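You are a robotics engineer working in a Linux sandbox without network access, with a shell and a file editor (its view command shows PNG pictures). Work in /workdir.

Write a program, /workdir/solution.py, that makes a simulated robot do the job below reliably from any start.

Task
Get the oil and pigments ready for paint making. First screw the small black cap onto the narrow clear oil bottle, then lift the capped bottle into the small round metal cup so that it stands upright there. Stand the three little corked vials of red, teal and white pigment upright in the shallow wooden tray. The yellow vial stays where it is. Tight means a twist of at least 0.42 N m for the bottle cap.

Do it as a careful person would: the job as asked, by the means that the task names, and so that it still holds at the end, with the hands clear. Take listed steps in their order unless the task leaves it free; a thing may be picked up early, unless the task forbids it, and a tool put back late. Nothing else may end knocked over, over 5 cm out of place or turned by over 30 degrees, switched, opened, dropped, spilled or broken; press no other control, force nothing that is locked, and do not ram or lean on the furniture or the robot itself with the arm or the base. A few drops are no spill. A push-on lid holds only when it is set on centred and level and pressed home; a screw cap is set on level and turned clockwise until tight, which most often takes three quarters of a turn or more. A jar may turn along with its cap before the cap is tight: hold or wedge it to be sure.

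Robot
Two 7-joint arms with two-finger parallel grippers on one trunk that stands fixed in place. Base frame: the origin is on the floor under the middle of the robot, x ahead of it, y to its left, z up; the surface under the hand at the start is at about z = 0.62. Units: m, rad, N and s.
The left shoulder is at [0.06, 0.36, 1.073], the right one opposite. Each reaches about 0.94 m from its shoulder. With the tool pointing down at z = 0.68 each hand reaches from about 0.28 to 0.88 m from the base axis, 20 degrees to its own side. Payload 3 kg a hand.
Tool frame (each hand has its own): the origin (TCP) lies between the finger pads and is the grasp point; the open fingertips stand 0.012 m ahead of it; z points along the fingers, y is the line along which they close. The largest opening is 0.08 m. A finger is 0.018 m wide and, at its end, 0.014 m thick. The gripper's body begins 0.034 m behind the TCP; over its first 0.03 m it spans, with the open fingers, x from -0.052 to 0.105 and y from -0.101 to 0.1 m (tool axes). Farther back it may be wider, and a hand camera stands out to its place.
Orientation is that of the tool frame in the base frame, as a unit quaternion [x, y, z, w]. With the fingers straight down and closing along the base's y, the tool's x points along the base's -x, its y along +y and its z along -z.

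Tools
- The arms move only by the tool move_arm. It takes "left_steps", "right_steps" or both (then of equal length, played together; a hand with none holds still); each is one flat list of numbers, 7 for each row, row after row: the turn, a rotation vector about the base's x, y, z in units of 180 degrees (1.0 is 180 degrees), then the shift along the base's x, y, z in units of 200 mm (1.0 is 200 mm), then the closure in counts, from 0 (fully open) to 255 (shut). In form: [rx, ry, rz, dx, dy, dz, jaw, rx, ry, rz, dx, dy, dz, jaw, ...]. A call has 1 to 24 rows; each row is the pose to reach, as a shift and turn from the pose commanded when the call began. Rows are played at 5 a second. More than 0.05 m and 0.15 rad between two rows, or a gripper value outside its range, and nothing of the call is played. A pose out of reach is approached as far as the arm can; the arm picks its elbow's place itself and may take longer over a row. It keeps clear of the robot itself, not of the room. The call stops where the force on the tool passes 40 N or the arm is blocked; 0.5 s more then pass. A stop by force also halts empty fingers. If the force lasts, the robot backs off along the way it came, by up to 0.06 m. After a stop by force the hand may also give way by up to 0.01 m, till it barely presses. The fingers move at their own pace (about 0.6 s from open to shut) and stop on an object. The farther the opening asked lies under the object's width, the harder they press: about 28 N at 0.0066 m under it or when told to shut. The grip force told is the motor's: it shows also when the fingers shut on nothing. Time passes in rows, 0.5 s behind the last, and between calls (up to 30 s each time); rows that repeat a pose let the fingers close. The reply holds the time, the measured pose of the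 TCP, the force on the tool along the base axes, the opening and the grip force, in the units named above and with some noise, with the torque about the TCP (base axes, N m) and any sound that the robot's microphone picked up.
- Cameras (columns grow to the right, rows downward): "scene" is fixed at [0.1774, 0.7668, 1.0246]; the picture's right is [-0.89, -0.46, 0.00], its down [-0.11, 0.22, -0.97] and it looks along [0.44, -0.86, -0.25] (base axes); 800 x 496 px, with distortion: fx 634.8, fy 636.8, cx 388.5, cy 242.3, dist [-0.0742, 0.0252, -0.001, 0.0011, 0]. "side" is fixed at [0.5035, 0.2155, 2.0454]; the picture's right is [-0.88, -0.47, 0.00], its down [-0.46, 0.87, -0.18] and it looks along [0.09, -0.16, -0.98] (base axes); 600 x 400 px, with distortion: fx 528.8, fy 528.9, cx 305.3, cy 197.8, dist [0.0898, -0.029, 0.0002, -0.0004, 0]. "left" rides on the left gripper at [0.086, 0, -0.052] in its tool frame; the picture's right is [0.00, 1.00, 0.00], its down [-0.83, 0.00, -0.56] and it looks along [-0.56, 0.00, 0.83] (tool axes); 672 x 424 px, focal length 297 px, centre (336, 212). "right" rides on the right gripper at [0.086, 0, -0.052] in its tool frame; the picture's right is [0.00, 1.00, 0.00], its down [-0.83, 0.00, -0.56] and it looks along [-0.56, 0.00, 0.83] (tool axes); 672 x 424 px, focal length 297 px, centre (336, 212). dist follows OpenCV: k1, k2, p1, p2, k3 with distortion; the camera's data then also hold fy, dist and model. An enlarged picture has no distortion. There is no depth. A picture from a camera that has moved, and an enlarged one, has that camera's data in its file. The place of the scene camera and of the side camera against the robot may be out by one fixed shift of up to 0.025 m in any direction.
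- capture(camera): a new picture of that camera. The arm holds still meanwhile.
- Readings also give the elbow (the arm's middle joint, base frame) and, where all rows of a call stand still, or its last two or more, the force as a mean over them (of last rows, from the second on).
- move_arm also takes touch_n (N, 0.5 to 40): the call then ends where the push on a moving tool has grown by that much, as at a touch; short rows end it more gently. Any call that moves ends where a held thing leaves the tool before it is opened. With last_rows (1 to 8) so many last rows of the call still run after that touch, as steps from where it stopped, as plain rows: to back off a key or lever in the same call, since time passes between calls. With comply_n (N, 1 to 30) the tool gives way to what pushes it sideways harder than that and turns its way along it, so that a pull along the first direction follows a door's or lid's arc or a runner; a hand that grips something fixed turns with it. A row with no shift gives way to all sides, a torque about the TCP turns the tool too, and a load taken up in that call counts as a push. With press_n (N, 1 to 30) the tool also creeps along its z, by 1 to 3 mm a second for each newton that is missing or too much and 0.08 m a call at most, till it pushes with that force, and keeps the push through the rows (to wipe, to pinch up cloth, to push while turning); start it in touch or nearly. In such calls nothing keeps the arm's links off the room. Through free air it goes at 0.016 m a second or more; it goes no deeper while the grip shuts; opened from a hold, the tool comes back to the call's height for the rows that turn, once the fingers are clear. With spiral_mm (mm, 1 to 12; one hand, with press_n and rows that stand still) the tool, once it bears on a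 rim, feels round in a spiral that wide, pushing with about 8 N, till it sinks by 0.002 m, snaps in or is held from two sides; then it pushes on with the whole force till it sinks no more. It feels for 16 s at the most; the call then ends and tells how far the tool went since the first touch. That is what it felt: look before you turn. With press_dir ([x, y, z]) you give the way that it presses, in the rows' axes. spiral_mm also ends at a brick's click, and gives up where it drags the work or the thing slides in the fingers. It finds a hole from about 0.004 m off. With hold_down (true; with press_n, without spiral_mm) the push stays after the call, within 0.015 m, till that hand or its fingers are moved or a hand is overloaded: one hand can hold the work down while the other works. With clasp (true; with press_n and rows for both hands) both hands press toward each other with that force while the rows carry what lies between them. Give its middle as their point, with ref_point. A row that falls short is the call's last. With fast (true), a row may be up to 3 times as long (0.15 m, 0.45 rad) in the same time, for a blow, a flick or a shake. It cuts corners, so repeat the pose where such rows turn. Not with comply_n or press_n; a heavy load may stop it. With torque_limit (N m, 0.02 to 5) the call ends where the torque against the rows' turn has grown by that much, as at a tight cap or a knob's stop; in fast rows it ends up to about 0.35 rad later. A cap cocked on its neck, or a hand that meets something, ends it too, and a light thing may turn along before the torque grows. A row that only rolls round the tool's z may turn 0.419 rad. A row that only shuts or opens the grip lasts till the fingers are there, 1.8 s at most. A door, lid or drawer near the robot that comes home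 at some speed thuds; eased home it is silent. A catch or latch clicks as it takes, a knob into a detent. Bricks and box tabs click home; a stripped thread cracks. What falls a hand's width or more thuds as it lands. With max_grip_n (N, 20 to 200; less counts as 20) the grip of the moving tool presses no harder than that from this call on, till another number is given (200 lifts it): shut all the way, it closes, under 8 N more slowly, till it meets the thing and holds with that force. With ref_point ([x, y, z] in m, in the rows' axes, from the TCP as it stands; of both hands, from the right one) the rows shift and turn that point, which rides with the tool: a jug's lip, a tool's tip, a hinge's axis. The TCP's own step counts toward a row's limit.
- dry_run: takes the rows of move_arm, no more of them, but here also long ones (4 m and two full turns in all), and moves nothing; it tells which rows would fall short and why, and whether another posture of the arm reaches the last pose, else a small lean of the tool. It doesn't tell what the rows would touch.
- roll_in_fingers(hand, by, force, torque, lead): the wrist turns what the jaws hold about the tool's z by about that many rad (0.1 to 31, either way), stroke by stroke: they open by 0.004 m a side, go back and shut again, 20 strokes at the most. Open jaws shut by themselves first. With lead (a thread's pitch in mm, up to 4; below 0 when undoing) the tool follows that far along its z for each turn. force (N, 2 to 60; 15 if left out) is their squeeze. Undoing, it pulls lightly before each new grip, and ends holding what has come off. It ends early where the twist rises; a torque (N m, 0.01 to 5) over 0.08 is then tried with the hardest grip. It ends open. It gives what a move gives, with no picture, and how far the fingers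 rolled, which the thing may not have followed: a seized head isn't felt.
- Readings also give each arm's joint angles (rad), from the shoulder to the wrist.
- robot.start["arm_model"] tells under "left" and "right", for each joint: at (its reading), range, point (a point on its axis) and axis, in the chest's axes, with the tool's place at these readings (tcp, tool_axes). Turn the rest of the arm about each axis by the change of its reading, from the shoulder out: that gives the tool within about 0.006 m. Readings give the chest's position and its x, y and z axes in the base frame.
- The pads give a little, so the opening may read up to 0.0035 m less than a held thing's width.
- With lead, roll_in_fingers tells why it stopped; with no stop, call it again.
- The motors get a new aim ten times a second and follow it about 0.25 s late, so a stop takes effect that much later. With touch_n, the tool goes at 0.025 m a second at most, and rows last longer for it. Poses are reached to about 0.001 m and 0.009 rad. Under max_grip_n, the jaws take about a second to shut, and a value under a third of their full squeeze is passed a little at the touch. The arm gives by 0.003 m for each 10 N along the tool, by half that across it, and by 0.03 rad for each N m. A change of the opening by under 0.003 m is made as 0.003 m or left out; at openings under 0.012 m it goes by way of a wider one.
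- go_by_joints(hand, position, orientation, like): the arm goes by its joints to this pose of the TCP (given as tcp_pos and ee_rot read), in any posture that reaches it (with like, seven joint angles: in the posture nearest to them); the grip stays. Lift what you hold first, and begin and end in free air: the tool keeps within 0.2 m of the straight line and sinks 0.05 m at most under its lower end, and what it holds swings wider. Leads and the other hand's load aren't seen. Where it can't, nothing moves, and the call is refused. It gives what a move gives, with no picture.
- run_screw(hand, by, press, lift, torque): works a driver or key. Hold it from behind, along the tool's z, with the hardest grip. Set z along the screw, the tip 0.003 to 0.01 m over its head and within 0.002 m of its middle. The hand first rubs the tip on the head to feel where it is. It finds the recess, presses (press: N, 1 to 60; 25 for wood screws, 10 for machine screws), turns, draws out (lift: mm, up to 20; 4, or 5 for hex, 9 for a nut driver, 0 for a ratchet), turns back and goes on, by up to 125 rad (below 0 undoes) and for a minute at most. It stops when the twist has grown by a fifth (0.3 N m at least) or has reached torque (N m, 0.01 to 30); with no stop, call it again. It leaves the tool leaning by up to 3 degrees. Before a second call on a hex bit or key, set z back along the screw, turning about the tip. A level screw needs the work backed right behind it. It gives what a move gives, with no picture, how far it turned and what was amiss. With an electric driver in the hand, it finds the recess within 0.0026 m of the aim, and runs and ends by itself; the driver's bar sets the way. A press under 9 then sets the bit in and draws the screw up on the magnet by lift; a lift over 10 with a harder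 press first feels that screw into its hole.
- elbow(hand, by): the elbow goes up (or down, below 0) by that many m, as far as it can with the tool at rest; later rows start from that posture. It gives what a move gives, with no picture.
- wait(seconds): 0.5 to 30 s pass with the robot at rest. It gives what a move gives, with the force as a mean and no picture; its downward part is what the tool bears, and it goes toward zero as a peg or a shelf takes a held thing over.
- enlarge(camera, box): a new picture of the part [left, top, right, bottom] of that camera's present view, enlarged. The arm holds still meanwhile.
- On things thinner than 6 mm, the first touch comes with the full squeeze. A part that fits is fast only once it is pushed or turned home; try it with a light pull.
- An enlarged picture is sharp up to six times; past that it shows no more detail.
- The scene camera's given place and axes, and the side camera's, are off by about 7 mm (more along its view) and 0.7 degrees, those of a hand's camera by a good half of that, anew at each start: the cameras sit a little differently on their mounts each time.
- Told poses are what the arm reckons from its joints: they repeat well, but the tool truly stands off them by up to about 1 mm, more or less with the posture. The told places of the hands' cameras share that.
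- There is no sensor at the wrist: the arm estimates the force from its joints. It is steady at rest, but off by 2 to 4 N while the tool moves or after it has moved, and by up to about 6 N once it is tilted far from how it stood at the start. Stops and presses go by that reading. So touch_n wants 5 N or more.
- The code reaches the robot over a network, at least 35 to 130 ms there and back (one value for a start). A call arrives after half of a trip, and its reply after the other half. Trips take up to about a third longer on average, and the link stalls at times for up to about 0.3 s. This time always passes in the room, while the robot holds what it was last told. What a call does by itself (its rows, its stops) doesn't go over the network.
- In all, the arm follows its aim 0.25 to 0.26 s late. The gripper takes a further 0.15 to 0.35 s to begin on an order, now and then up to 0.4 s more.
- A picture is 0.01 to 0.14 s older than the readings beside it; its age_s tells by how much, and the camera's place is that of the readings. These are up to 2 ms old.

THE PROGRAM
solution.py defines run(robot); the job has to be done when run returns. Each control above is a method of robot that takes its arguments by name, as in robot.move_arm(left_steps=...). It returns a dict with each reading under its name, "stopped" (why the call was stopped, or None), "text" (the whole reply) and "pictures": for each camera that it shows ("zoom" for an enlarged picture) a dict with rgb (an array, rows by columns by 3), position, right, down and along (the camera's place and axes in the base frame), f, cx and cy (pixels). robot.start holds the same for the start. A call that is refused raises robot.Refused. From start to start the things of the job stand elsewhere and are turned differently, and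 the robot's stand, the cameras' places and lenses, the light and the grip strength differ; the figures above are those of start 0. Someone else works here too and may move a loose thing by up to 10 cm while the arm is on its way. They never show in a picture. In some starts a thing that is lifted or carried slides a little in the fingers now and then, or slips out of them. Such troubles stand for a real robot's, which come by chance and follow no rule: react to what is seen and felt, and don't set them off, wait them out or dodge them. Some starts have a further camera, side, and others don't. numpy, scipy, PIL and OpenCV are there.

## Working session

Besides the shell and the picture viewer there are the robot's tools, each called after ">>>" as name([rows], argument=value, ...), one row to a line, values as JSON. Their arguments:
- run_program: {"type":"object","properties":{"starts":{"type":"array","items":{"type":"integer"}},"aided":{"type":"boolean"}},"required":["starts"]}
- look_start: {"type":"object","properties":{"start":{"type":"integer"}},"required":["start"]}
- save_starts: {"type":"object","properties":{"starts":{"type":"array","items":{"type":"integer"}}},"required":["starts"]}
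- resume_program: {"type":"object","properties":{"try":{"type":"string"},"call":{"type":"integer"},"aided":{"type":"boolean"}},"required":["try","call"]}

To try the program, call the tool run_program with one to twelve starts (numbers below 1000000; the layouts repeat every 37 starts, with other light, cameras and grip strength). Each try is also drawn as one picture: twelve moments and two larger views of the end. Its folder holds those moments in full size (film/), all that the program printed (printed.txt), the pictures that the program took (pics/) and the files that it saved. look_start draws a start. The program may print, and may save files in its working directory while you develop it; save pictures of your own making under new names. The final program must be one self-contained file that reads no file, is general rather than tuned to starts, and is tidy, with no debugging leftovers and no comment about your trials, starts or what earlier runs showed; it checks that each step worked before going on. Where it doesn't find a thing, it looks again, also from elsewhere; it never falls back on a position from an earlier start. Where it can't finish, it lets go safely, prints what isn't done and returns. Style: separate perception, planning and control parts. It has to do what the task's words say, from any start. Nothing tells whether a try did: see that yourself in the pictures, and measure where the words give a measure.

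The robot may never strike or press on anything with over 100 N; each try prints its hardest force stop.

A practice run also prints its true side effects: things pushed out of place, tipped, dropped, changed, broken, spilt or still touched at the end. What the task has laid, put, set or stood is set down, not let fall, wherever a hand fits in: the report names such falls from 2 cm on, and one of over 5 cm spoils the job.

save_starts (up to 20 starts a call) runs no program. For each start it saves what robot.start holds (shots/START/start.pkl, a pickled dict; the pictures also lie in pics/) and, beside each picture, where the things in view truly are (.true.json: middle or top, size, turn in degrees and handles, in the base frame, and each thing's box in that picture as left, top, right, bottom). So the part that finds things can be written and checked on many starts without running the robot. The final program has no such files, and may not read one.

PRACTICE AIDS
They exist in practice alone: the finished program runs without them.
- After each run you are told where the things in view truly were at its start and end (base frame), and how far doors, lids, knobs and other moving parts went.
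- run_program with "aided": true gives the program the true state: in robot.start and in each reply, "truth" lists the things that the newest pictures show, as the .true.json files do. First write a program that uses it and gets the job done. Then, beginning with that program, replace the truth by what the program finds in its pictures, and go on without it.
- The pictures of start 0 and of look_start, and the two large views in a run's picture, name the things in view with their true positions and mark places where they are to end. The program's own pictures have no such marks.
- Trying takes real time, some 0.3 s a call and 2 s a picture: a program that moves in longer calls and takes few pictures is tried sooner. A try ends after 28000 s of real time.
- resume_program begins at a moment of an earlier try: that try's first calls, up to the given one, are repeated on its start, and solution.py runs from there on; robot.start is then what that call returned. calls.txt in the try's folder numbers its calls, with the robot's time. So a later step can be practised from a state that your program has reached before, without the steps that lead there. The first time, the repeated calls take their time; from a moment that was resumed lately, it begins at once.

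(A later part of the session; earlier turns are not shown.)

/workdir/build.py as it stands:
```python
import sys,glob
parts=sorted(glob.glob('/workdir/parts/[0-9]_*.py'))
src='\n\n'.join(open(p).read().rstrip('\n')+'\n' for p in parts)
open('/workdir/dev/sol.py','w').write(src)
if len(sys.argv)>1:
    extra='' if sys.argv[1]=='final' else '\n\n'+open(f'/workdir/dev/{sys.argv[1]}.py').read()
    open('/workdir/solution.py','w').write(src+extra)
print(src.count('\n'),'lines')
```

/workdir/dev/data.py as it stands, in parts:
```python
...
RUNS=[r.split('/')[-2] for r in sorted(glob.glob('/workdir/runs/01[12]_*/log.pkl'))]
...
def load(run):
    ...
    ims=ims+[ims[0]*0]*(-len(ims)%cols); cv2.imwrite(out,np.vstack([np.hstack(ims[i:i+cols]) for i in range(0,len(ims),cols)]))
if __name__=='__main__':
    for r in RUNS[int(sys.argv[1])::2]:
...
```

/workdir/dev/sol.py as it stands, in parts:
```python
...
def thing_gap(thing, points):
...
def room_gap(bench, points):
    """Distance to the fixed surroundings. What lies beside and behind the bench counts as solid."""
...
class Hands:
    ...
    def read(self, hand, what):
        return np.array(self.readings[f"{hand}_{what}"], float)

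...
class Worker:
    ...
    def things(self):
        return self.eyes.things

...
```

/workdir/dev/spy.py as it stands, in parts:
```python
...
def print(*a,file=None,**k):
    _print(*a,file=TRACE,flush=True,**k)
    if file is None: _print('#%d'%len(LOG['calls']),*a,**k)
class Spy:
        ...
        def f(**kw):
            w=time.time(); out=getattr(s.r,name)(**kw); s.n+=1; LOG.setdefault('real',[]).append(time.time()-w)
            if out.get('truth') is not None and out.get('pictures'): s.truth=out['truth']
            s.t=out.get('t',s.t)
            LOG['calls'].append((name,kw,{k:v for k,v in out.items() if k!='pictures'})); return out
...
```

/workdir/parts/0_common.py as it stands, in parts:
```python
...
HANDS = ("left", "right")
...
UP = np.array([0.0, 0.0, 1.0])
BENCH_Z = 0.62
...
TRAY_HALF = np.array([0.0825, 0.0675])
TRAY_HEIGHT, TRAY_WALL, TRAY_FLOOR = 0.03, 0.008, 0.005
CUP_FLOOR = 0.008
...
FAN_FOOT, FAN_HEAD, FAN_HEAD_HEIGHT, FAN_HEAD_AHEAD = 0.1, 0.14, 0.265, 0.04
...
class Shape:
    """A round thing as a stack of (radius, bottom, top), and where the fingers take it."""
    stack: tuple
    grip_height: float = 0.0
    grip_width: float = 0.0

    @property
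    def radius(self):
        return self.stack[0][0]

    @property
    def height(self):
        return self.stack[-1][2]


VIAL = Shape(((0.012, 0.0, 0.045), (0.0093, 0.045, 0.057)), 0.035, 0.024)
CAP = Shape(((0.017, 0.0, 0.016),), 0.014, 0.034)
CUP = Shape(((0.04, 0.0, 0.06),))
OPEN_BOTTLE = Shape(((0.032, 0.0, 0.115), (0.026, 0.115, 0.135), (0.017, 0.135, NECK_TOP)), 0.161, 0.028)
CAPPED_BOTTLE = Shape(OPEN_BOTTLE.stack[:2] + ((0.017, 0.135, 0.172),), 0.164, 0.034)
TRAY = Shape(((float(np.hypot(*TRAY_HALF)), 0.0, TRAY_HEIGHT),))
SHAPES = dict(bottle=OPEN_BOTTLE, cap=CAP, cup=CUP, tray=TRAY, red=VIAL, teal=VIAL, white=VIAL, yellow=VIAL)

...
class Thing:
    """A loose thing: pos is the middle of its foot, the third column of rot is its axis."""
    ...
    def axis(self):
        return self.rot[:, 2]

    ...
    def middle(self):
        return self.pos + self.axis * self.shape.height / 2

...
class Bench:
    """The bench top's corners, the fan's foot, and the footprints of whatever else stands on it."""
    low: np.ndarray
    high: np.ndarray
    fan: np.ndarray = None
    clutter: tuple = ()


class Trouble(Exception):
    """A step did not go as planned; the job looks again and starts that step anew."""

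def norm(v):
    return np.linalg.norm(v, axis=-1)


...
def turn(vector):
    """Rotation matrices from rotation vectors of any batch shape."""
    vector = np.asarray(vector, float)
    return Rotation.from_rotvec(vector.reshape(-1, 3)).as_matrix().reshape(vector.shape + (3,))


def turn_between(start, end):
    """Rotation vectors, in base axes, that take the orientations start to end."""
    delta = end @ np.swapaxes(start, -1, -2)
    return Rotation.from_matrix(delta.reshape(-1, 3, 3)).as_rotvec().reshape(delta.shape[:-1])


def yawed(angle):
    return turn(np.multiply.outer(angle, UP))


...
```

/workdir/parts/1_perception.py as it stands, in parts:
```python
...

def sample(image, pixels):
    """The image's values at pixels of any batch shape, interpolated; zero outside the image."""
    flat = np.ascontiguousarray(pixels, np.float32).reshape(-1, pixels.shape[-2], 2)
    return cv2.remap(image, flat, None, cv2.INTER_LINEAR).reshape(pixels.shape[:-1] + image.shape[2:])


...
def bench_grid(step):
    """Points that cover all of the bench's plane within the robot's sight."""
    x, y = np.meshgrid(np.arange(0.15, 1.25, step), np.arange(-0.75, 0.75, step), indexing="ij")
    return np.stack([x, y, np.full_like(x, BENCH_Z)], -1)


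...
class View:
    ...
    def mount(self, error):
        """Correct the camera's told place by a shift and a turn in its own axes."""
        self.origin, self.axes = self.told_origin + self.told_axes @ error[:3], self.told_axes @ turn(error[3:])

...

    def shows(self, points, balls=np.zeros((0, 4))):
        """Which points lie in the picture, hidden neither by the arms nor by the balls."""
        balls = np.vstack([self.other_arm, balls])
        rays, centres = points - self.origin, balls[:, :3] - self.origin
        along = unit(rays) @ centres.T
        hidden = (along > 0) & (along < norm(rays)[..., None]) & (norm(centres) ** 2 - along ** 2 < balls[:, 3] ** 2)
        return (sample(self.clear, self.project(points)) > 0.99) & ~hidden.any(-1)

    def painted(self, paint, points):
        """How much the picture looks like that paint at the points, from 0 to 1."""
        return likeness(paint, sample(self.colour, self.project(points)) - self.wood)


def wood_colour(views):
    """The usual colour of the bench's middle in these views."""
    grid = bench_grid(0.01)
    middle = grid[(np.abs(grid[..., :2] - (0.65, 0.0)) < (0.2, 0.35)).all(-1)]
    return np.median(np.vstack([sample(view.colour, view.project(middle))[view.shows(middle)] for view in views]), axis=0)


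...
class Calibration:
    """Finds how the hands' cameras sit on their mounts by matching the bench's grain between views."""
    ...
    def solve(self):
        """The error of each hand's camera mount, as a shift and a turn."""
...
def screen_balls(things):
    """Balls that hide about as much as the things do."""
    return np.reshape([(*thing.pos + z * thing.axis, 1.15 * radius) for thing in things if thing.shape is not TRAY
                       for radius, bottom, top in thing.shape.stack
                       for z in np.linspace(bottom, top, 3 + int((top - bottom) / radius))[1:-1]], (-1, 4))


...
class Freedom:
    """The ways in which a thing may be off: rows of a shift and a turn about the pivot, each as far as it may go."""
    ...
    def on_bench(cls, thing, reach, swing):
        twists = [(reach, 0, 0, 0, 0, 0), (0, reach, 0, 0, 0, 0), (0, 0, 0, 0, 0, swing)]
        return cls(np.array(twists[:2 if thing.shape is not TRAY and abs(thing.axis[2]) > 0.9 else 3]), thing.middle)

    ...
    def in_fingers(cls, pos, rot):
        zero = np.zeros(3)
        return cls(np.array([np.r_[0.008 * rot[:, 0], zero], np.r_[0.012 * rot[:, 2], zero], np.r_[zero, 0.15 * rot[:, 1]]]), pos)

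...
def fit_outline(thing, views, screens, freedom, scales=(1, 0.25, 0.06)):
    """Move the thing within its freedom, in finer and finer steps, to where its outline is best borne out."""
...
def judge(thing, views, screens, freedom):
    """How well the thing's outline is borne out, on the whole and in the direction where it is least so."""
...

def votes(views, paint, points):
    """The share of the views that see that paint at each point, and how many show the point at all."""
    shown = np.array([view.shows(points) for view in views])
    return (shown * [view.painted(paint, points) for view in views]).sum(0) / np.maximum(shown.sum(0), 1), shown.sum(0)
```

View /workdir/pics/m.png

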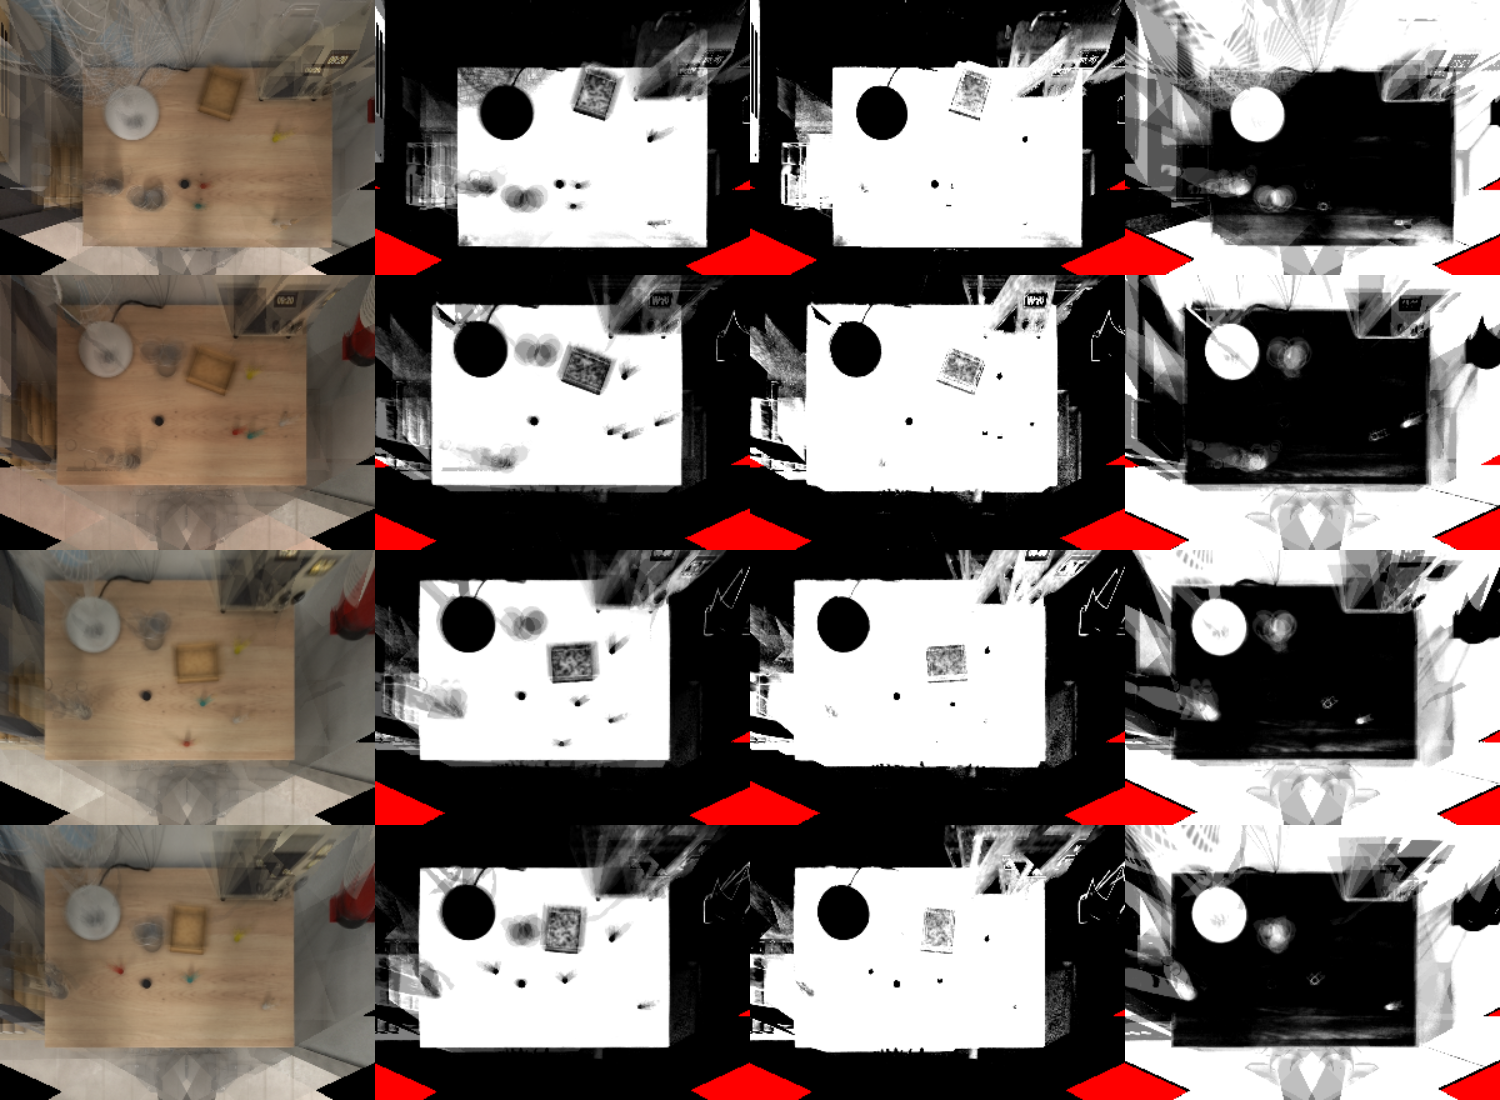

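```bash
cd /workdir && python3 - <<'E'
s=open('parts/1_perception.py').read()
a=s.index('def votes(')
s=s[:a]+'''CELL = 0.005
FOUND, SURE, GONE = 0.38, 0.6, 0.2
MARKS = {VIAL: (None, 0.024), CAP: ("ring", 0.008), CUP: ("metal", 0.06), TRAY: ("tray", 0.015),
         OPEN_BOTTLE: ("oil", 0.08), CAPPED_BOTTLE: ("oil", 0.08)}


def votes(views, paint, points, screens=NO_BALLS):
    """The share of the views that see that paint at each point, among those that show the point."""
    shown = np.array([view.shows(points, screens) for view in views])
    return (shown * [view.painted(paint, points) for view in views]).sum(0) / (shown.sum(0) + 1e-3)


def disc_mean(image, radius):
    cells = np.arange(-int(radius / CELL), int(radius / CELL) + 1)
    disc = np.hypot(*np.meshgrid(cells, cells)) <= radius / CELL
    return cv2.filter2D(image, -1, disc / disc.sum(), borderType=cv2.BORDER_CONSTANT)


def blobs(image, radius):
    """How much each cell is the middle of a round blob of that radius."""
    return 2 * disc_mean(image, radius) - 2 * disc_mean(image, 1.4 * radius + CELL)


def find_bench(views):
    """The bench's edges, from where the views agree on wood, and the fan, from its round white foot."""
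    grid = bench_grid(CELL)
    bare = votes(views, "bench", grid) > 0.7
    rows, columns = (np.flatnonzero(count > 0.35 * count.max())[[0, -1]] for count in (bare.sum(1), bare.sum(0)))
    bench = Bench(*grid[rows, columns, :2])
    feet = blobs(votes(views, "white", grid + 0.01 * UP), FAN_FOOT) * bench.holds(grid, FAN_FOOT / 2)
    if feet.max() > 0.5:
        bench.fan = grid[np.unravel_index(feet.argmax(), feet.shape)][:2]
    return bench


def find_clutter(views, bench, things):
    """The footprints of whatever else covers the bench."""
    grid = bench_grid(CELL)
    covered = (votes(views, "bench", grid, screen_balls(things)) < 0.7) & bench.holds(grid, 0.0)
    for thing in things:
        covered &= thing_gap(thing, grid) > 0.025
    if bench.fan is not None:
        covered &= norm(grid[..., :2] - bench.fan) > FAN_FOOT + 0.02
    boxes = cv2.connectedComponentsWithStats(cv2.morphologyEx(np.uint8(covered), cv2.MORPH_OPEN, np.ones((11, 11))))[2][1:]
    return tuple((grid[top, left, :2] - 0.01, grid[top + height - 1, left + width - 1, :2] + 0.01)
                 for left, top, width, height, _ in boxes)


def stances(shape):
    """The ways in which a thing may stand or, having fallen, lie: groups of rotations."""
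    if shape is TRAY:
        return [yawed(np.radians(np.arange(0, 180, 15.0)))]
    lying = yawed(np.radians(np.arange(0, 180 if shape is CAP else 360, 20.0))) @ turn((0.0, np.pi / 2, 0.0))
    return [np.eye(3)[None]] + [lying] * (shape is not CUP)


class Eyes:
    """What is known of the bench and the things on it, kept up to date from the hands' cameras."""

    def __init__(self):
        self.shapes, self.things, self.errors = dict(SHAPES), {}, {}
        self.lost = set(SHAPES)
        self.bench, self.woods, self.mounts = None, {}, dict.fromkeys(HANDS, np.zeros(6))

    def tune(self, view):
        view.wood = self.woods[view.hand]
        view.mount(self.mounts[view.hand])
        return view

    def survey(self, views):
        """Learn the cameras' colours and mounts, then find the bench and everything on it."""
        self.woods = {hand: wood_colour([view for view in views if view.hand == hand]) for hand in HANDS}
        self.mounts = Calibration(list(map(self.tune, views))).solve()
        self.bench = find_bench(list(map(self.tune, views)))
        self.search(views, ())
        self.bench.clutter = find_clutter(views, self.bench, self.others(()))

    def others(self, names):
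        return [thing for name, thing in self.things.items() if name not in names and name not in self.lost]

    def note(self, thing, error):
        self.things[thing.name], self.errors[thing.name] = thing, max(error, 0.0012)
        self.lost.discard(thing.name)

    def rested(self, thing):
        """The thing at the height at which it rests: on the bench, or on the floor of the tray or the cup."""
        floor = BENCH_Z
        for holder in self.others([thing.name]):
            local = holder.local(thing.middle)[:2]
            if holder.shape is TRAY and (np.abs(local) < TRAY_HALF).all():
                floor += TRAY_FLOOR
            if holder.shape is CUP and norm(local) < CUP.radius:
                floor += CUP_FLOOR
        return replace(thing, pos=thing.pos + (floor - thing.lowest) * UP)

    def candidates(self, name, rots, views, screens):
        """The thing in those rotations at the spots where the views show a blob of its paint."""
        shape, grid = self.shapes[name], bench_grid(CELL)
        paint, height = MARKS[shape]
        lying = rots[0, 2, 2] < 0.5
        marks = votes(views, paint or name, grid + (shape.radius if lying else height) * UP, screens)
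        strength = blobs(marks, min(shape.radius, TRAY_HALF.min())) * self.bench.holds(grid, 0.0)
        peaks = np.flatnonzero((strength == cv2.dilate(strength, np.ones((9, 9)))) & (strength > 0.08))
        spots = grid.reshape(-1, 3)[peaks[np.argsort(-strength.flat[peaks])]]
        spots = [spot for spot in spots if self.has_room(name, spot)][:3 if len(rots) > 1 else 8]
        along = 0.6 * height if shape.radius > 0.03 else height
        return [self.rested(Thing(name, shape, spot - along * rot[:, 2], rot)) for spot in spots for rot in rots]

    def has_room(self, name, spot):
        others = [thing for thing in self.others([name]) if thing.shape is not TRAY and (name, thing.name) != ("bottle", "cup")]
        return (room_gap(self.bench, spot) > 0 or self.bench.fan is None) and all(
            thing_gap(thing, np.r_[spot[:2], thing.middle[2]]) > 0.004 for thing in others)

    def search(self, views, skip):
        """Seek the lost things all over the views. Returns the names of those found."""
        found = set()
        for name in [name for name in self.shapes if name in self.lost and name not in skip]:
            screens = screen_balls(self.others({name, *skip}) + [view.load for view in views if view.load])
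            fits = []
            for rots in stances(self.shapes[name]):
                if max((fit.score for fit in fits), default=0) < 0.7:
                    rough = [fit_outline(thing, views, screens, Freedom.on_bench(thing, 0.02, 0.2), (1,))
                             for thing in self.candidates(name, rots, views, screens)]
                    for fit in sorted(rough, key=lambda fit: -fit.score * min(fit.shown, 1))[:3]:
                        thing = self.rested(fit.thing)
                        fits.append(fit_outline(thing, views, screens, Freedom.on_bench(thing, 0.008, 0.1)))
                    fits = [fit for fit in fits if fit.shown > 0.7 and fit.score > FOUND + 0.2 / fit.shown]
            if fits:
                best = max(fits, key=lambda fit: fit.score)
                self.note(best.thing, best.error)
                found.add(name)
        return found

    def update(self, views, skip):
        """Check each thing in the newest view and seek the lost ones in all. Returns the names of those seen."""
        view, seen = views[-1], set()
        for thing in self.others(skip):
            screens = screen_balls(self.others({thing.name, *skip}) + [view.load] * bool(view.load))
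            fit = fit_outline(thing, [view], screens, Freedom.on_bench(thing, 0.012, 0.1))
            if fit.shown > 0.35 and fit.score > FOUND and fit.error < 0.004:
                seen.add(thing.name)
                before, shift = self.errors[thing.name], fit.thing.pos - thing.pos
                share = before ** 2 / (before ** 2 + fit.error ** 2) if norm(shift) < 4 * np.hypot(before, fit.error) else 1
                self.note(replace(thing, pos=thing.pos + share * shift,
                                  rot=turn(share * turn_between(thing.rot, fit.thing.rot)) @ thing.rot), min(before, fit.error))
            elif fit.shown > 0.6 and fit.score < GONE:
                self.lost.add(thing.name)
        return seen | self.search(views, skip)

    def measure_load(self, view):
        """The carried thing as it lies in the fingers now."""
        freedom = Freedom.in_fingers(*view.pose)
        fit = fit_outline(view.load, [view], NO_BALLS, freedom)
        slid = fit.score > max(FOUND, judge(view.load, [view], NO_BALLS, freedom).score + 0.2)
        return fit.thing if slid else view.load
'''
s=s.replace("balls=np.zeros((0, 4))","balls=NO_BALLS").replace('def sample(image','NO_BALLS = np.zeros((0, 4))\n\n\ndef sample(image',1)
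open('parts/1_perception.py','w').write(s)
s=open('parts/0_common.py').read()
s=s.replace('''    @property
    def grip_point(self):''','''    @property
    def lowest(self):
        return self.middle[2] - abs(self.axis[2]) * self.shape.height / 2 - norm(self.axis[:2]) * self.shape.radius

    @property
    def grip_point(self):''')
s=s.replace('''    clutter: tuple = ()
''','''    clutter: tuple = ()

    def holds(self, points, margin):
        return ((points[..., :2] >= self.low + margin) & (points[..., :2] <= self.high - margin)).all(-1)
''')
s=s.replace("SHAPES = dict(bottle=OPEN_BOTTLE, cap=CAP, cup=CUP, tray=TRAY, red=VIAL, teal=VIAL, white=VIAL, yellow=VIAL)","SHAPES = dict(tray=TRAY, cup=CUP, bottle=OPEN_BOTTLE, red=VIAL, teal=VIAL, yellow=VIAL, white=VIAL, cap=CAP)")
open('parts/0_common.py','w').write(s)
E
python3 build.py; cat > dev/p6.py <<'E'
# survey test
from data import *
from multiprocessing import Pool
def job(r):
    V,cal,wood=load(r); E=Eyes(); E.woods,E.mounts=wood,cal; t=time.time(); S=V[:10]; T=V[10].believed
    E.bench=find_bench(S); E.search(S,()); E.bench.clutter=find_clutter(S,E.bench,E.others(())); sh=T['cap'].pos[:2]-[.61,.06]; B=E.bench
    o=[]
    for n in SHAPES:
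        if n not in E.things: o.append(n+':LOST'); continue
        th=E.things[n]; f=judge(th,S,screen_balls(E.others([n])),Freedom.on_bench(th,.01,.1))
        o.append('%s%.1f/%.2f%s'%(n[:2],norm(th.pos-T[n].pos)*1e3,f.score,'' if th.upright else 'LYING'))
    m=lambda x:np.round(x*1e3).astype(int)
    pickle.dump((B.low,B.high,B.fan,B.clutter),open(f'/workdir/runs/{r}/bench.pkl','wb'))
    return ' '.join([r[2:].replace('_start','/'),'%.0fs'%(time.time()-t)]+o+[str(x) for x in(m(np.r_[B.low-sh-[.358,-.528],B.high-sh-[1.075,.468]]),None if B.fan is None else m(B.fan-sh-[.895,.272]),*[m(np.r_[a-sh,b-sh]) for a,b in B.clutter])])
if __name__=='__main__':
    for x in Pool(2).imap(job,sys.argv[1:] or RUNS): print(x)
E
cd dev; export OMP_NUM_THREADS=1 OPENBLAS_NUM_THREADS=1; python3 p6.py
```

```text
1719 lines
1/17 18s tray:LOST cu2.4/0.83 bo1.5/0.70 re1.3/0.76 te1.5/0.82 ye1.0/0.80 wh1.5/0.79 ca0.9/0.99 [ 2  3 -5  2] [-15  -7] [ 765 -130  835  -60] [ 845 -195  965  -25] [ 945 -525 1080 -230]
1/22 22s tr21.1/0.40 cu0.3/0.80 bo0.4/0.52 re1.1/0.68 te0.5/0.69 ye0.4/0.79 wh0.7/0.83 ca0.5/1.00 [ 2 -2 -5 -3] [-15  -7] [ 950 -520 1080 -225]
1/3 20s tray:LOST cu0.8/0.80 bo1.0/0.63 re0.6/0.70 te0.3/0.53 ye0.9/0.79 wh1.0/0.77 ca0.8/1.00 [  2   3 -10  -3] [-15  -7] [ 575 -220  730  -40] [ 945 -500 1075 -225] [ 950  330 1045  415]
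1/6 21s tray:LOST cu0.9/0.80 bo0.3/0.59 re0.3/0.76 te0.7/0.69 ye0.7/0.79 wh0.5/0.81 ca0.6/0.99 [2 3 0 2] [-15  -7] [ 605 -140  685  -50] [ 705 -135  805    5] [ 950 -495 1085 -225]
2/0 16s tr22.5/0.43 cu1.0/0.84 bo0.3/0.67 re1.0/0.75 te1.1/0.74 ye0.9/0.79 wh0.3/0.80 ca0.4/1.00 [ 2  3 -5  2] [-15  -7] [ 950 -520 1080 -240]
2/1 24s tray:LOST cu1.6/0.76 bo1.8/0.69 re0.9/0.78 te0.9/0.73 ye2.6/0.81 wh1.9/0.65 ca1.4/1.00 [   2   -2 -115   -3] [-15  -7] [880 -95 950 -25]
2/10 19s tray:LOST cu0.4/0.86 bo0.9/0.67 re1.5/0.79 te1.4/0.78 ye0.7/0.81 wh2.2/0.85 ca0.7/0.97 [ 2  3  0 -3] [-15  -7] [ 705 -225  910  -50] [ 950 -515 1085 -235] [1000  385 1070  465]
2/11 17s tr22.6/0.45 cu0.0/0.82 bo0.3/0.66 re0.2/0.79 te0.6/0.70 ye0.6/0.80 wh0.4/0.82 ca0.4/0.99 [ 2 -2  0  2] [-15  -7] [ 950 -515 1085 -220]
2/12 11s tr21.9/0.42 cu0.7/0.84 bo0.9/0.71 re0.5/0.75 te1.7/0.76 ye0.8/0.78 wh0.3/0.81 ca0.0/0.99 [ 2 -2 -5  2] [-15  -7] [ 950 -470 1080 -230]
2/13 21s tr21.7/0.42 cu1.0/0.87 bo0.1/0.63 re0.5/0.73 te0.9/0.69 ye1.1/0.77 wh0.8/0.70 ca0.2/0.99 [ 2 -2 -5  2] [-15  -7] [ 950 -475 1080 -240]
2/2 18s tr21.1/0.43 cu0.9/0.80 bo0.4/0.64 re0.4/0.73 te0.7/0.59 ye0.5/0.77 wh0.7/0.81 ca0.3/1.00 [ 2  3 -5  2] [-15  -7] [ 945 -510 1080 -205]
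2/4 12s tray:LOST cu0.9/0.84 bo0.2/0.71 re0.6/0.75 te1.6/0.80 ye1.2/0.78 wh1.1/0.82 ca0.4/1.00 [ 2 -2  0 -3] [-15  -7] [ 475 -190  565 -100] [ 560 -105  660  -15] [ 945 -480 1085 -235]
2/5 21s tr21.7/0.42 cu0.8/0.80 bo0.8/0.63 re0.5/0.73 te0.6/0.69 ye0.9/0.76 wh0.4/0.74 ca0.3/0.99 [ 2 -2  0  2] [-15  -7] [ 960 -525 1085 -215]
2/7 22s tr21.8/0.42 cu0.4/0.83 bo0.5/0.66 re0.3/0.72 te1.5/0.70 ye0.7/0.77 wh1.1/0.79 ca0.3/1.00 [ 2 -2 -5  2] [-15  -7] [ 950 -500 1080 -230]
2/8 21s tray:LOST cu0.3/0.81 bo0.4/0.64 re1.1/0.77 te0.6/0.68 ye0.3/0.79 wh0.4/0.76 ca0.4/1.00 [ 2  3 -5  2] [-15  -7] [ 820 -120  925  -30] [ 950 -515 1080 -215]
2/9 15s tray:LOST cu0.7/0.79 bo0.5/0.72 re0.6/0.86 te1.4/0.69 ye0.8/0.81 wh0.5/0.80 ca0.2/1.00 [ 2  3 -5 -3] [-15  -7] [ 540 -345  705 -150] [ 950 -515 1080 -215]
```

```bash
cd /workdir && ls && wc -l parts/*.py && cat parts/0_common.py
```

```text
build.py
dev
mont.py
parts
pics
runs
shots
solution.py
start0
tools_lay.py
tools_lay2.py
  139 parts/0_common.py
  493 parts/1_perception.py
  625 parts/2_planning.py
  456 parts/3_control.py
 1713 total
"""Cap the oil bottle, stand it in the metal cup, and stand three pigment vials in the tray.

The file has four parts: what the things look like and measure, perception (hand cameras),
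planning (kinematics, clearances, grips and routes) and control (moves, checks and the job).
"""
import heapq
from dataclasses import dataclass, field, replace
from itertools import combinations, product

import cv2
import numpy as np
from scipy.spatial.transform import Rotation

# ======================================================================================
# The things and the bench
# ======================================================================================

HANDS = ("left", "right")
OTHER = {"left": "right", "right": "left"}
SIDE = {"left": 1.0, "right": -1.0}
UP = np.array([0.0, 0.0, 1.0])
BENCH_Z = 0.62

VIALS = ("red", "teal", "white")
TRAY_HALF = np.array([0.0825, 0.0675])
TRAY_HEIGHT, TRAY_WALL, TRAY_FLOOR = 0.03, 0.008, 0.005
CUP_FLOOR = 0.008
NECK_TOP, RING_HEIGHT = 0.168, 0.1512
FAN_FOOT, FAN_HEAD, FAN_HEAD_HEIGHT, FAN_HEAD_AHEAD = 0.1, 0.14, 0.265, 0.04


@dataclass(frozen=True, eq=False)
class Shape:
    """A round thing as a stack of (radius, bottom, top), and where the fingers take it."""
    stack: tuple
    grip_height: float = 0.0
    grip_width: float = 0.0

    @property
    def radius(self):
        return self.stack[0][0]

    @property
    def height(self):
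        return self.stack[-1][2]


VIAL = Shape(((0.012, 0.0, 0.045), (0.0093, 0.045, 0.057)), 0.035, 0.024)
CAP = Shape(((0.017, 0.0, 0.016),), 0.014, 0.034)
CUP = Shape(((0.04, 0.0, 0.06),))
OPEN_BOTTLE = Shape(((0.032, 0.0, 0.115), (0.026, 0.115, 0.135), (0.017, 0.135, NECK_TOP)), 0.161, 0.028)
CAPPED_BOTTLE = Shape(OPEN_BOTTLE.stack[:2] + ((0.017, 0.135, 0.172),), 0.164, 0.034)
TRAY = Shape(((float(np.hypot(*TRAY_HALF)), 0.0, TRAY_HEIGHT),))
SHAPES = dict(tray=TRAY, cup=CUP, bottle=OPEN_BOTTLE, red=VIAL, teal=VIAL, yellow=VIAL, white=VIAL, cap=CAP)


@dataclass
class Thing:
    """A loose thing: pos is the middle of its foot, the third column of rot is its axis."""
    name: str
    shape: Shape
    pos: np.ndarray
    rot: np.ndarray = field(default_factory=lambda: np.eye(3))

    @property
    def axis(self):
        return self.rot[:, 2]

    @property
    def upright(self):
        return self.axis[2] > 0.9

    @property
    def middle(self):
        return self.pos + self.axis * self.shape.height / 2

    @property
    def lowest(self):
        return self.middle[2] - abs(self.axis[2]) * self.shape.height / 2 - norm(self.axis[:2]) * self.shape.radius

    @property
    def grip_point(self):
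        return self.pos + self.axis * self.shape.grip_height

    def local(self, points):
        return (points - self.pos) @ self.rot


@dataclass
class Bench:
    """The bench top's corners, the fan's foot, and the footprints of whatever else stands on it."""
    low: np.ndarray
    high: np.ndarray
    fan: np.ndarray = None
    clutter: tuple = ()

    def holds(self, points, margin):
        return ((points[..., :2] >= self.low + margin) & (points[..., :2] <= self.high - margin)).all(-1)


class Trouble(Exception):
    """A step did not go as planned; the job looks again and starts that step anew."""


def norm(v):
    return np.linalg.norm(v, axis=-1)


def unit(v):
    return v / np.maximum(norm(v), 1e-12)[..., None]


def turn(vector):
    """Rotation matrices from rotation vectors of any batch shape."""
    vector = np.asarray(vector, float)
    return Rotation.from_rotvec(vector.reshape(-1, 3)).as_matrix().reshape(vector.shape + (3,))


def turn_between(start, end):
    """Rotation vectors, in base axes, that take the orientations start to end."""
    delta = end @ np.swapaxes(start, -1, -2)
    return Rotation.from_matrix(delta.reshape(-1, 3, 3)).as_rotvec().reshape(delta.shape[:-1])


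def yawed(angle):
    return turn(np.multiply.outer(angle, UP))


def righting(axis):
    """The smallest rotation that brings axis upright."""
    return turn(unit(np.cross(axis, UP)) * np.arccos(np.clip(axis[2], -1, 1)))


def tool_rotation(heading, tilt):
    """Fingers down and closing across heading, then swung toward heading by tilt.

    The camera is on the low side of the hand for a positive tilt, on the high side for a negative one.
    """
    return yawed(heading) @ turn(np.multiply.outer(tilt, [0.0, -1.0, 0.0])) @ np.diag([-1.0, 1.0, -1.0])
```

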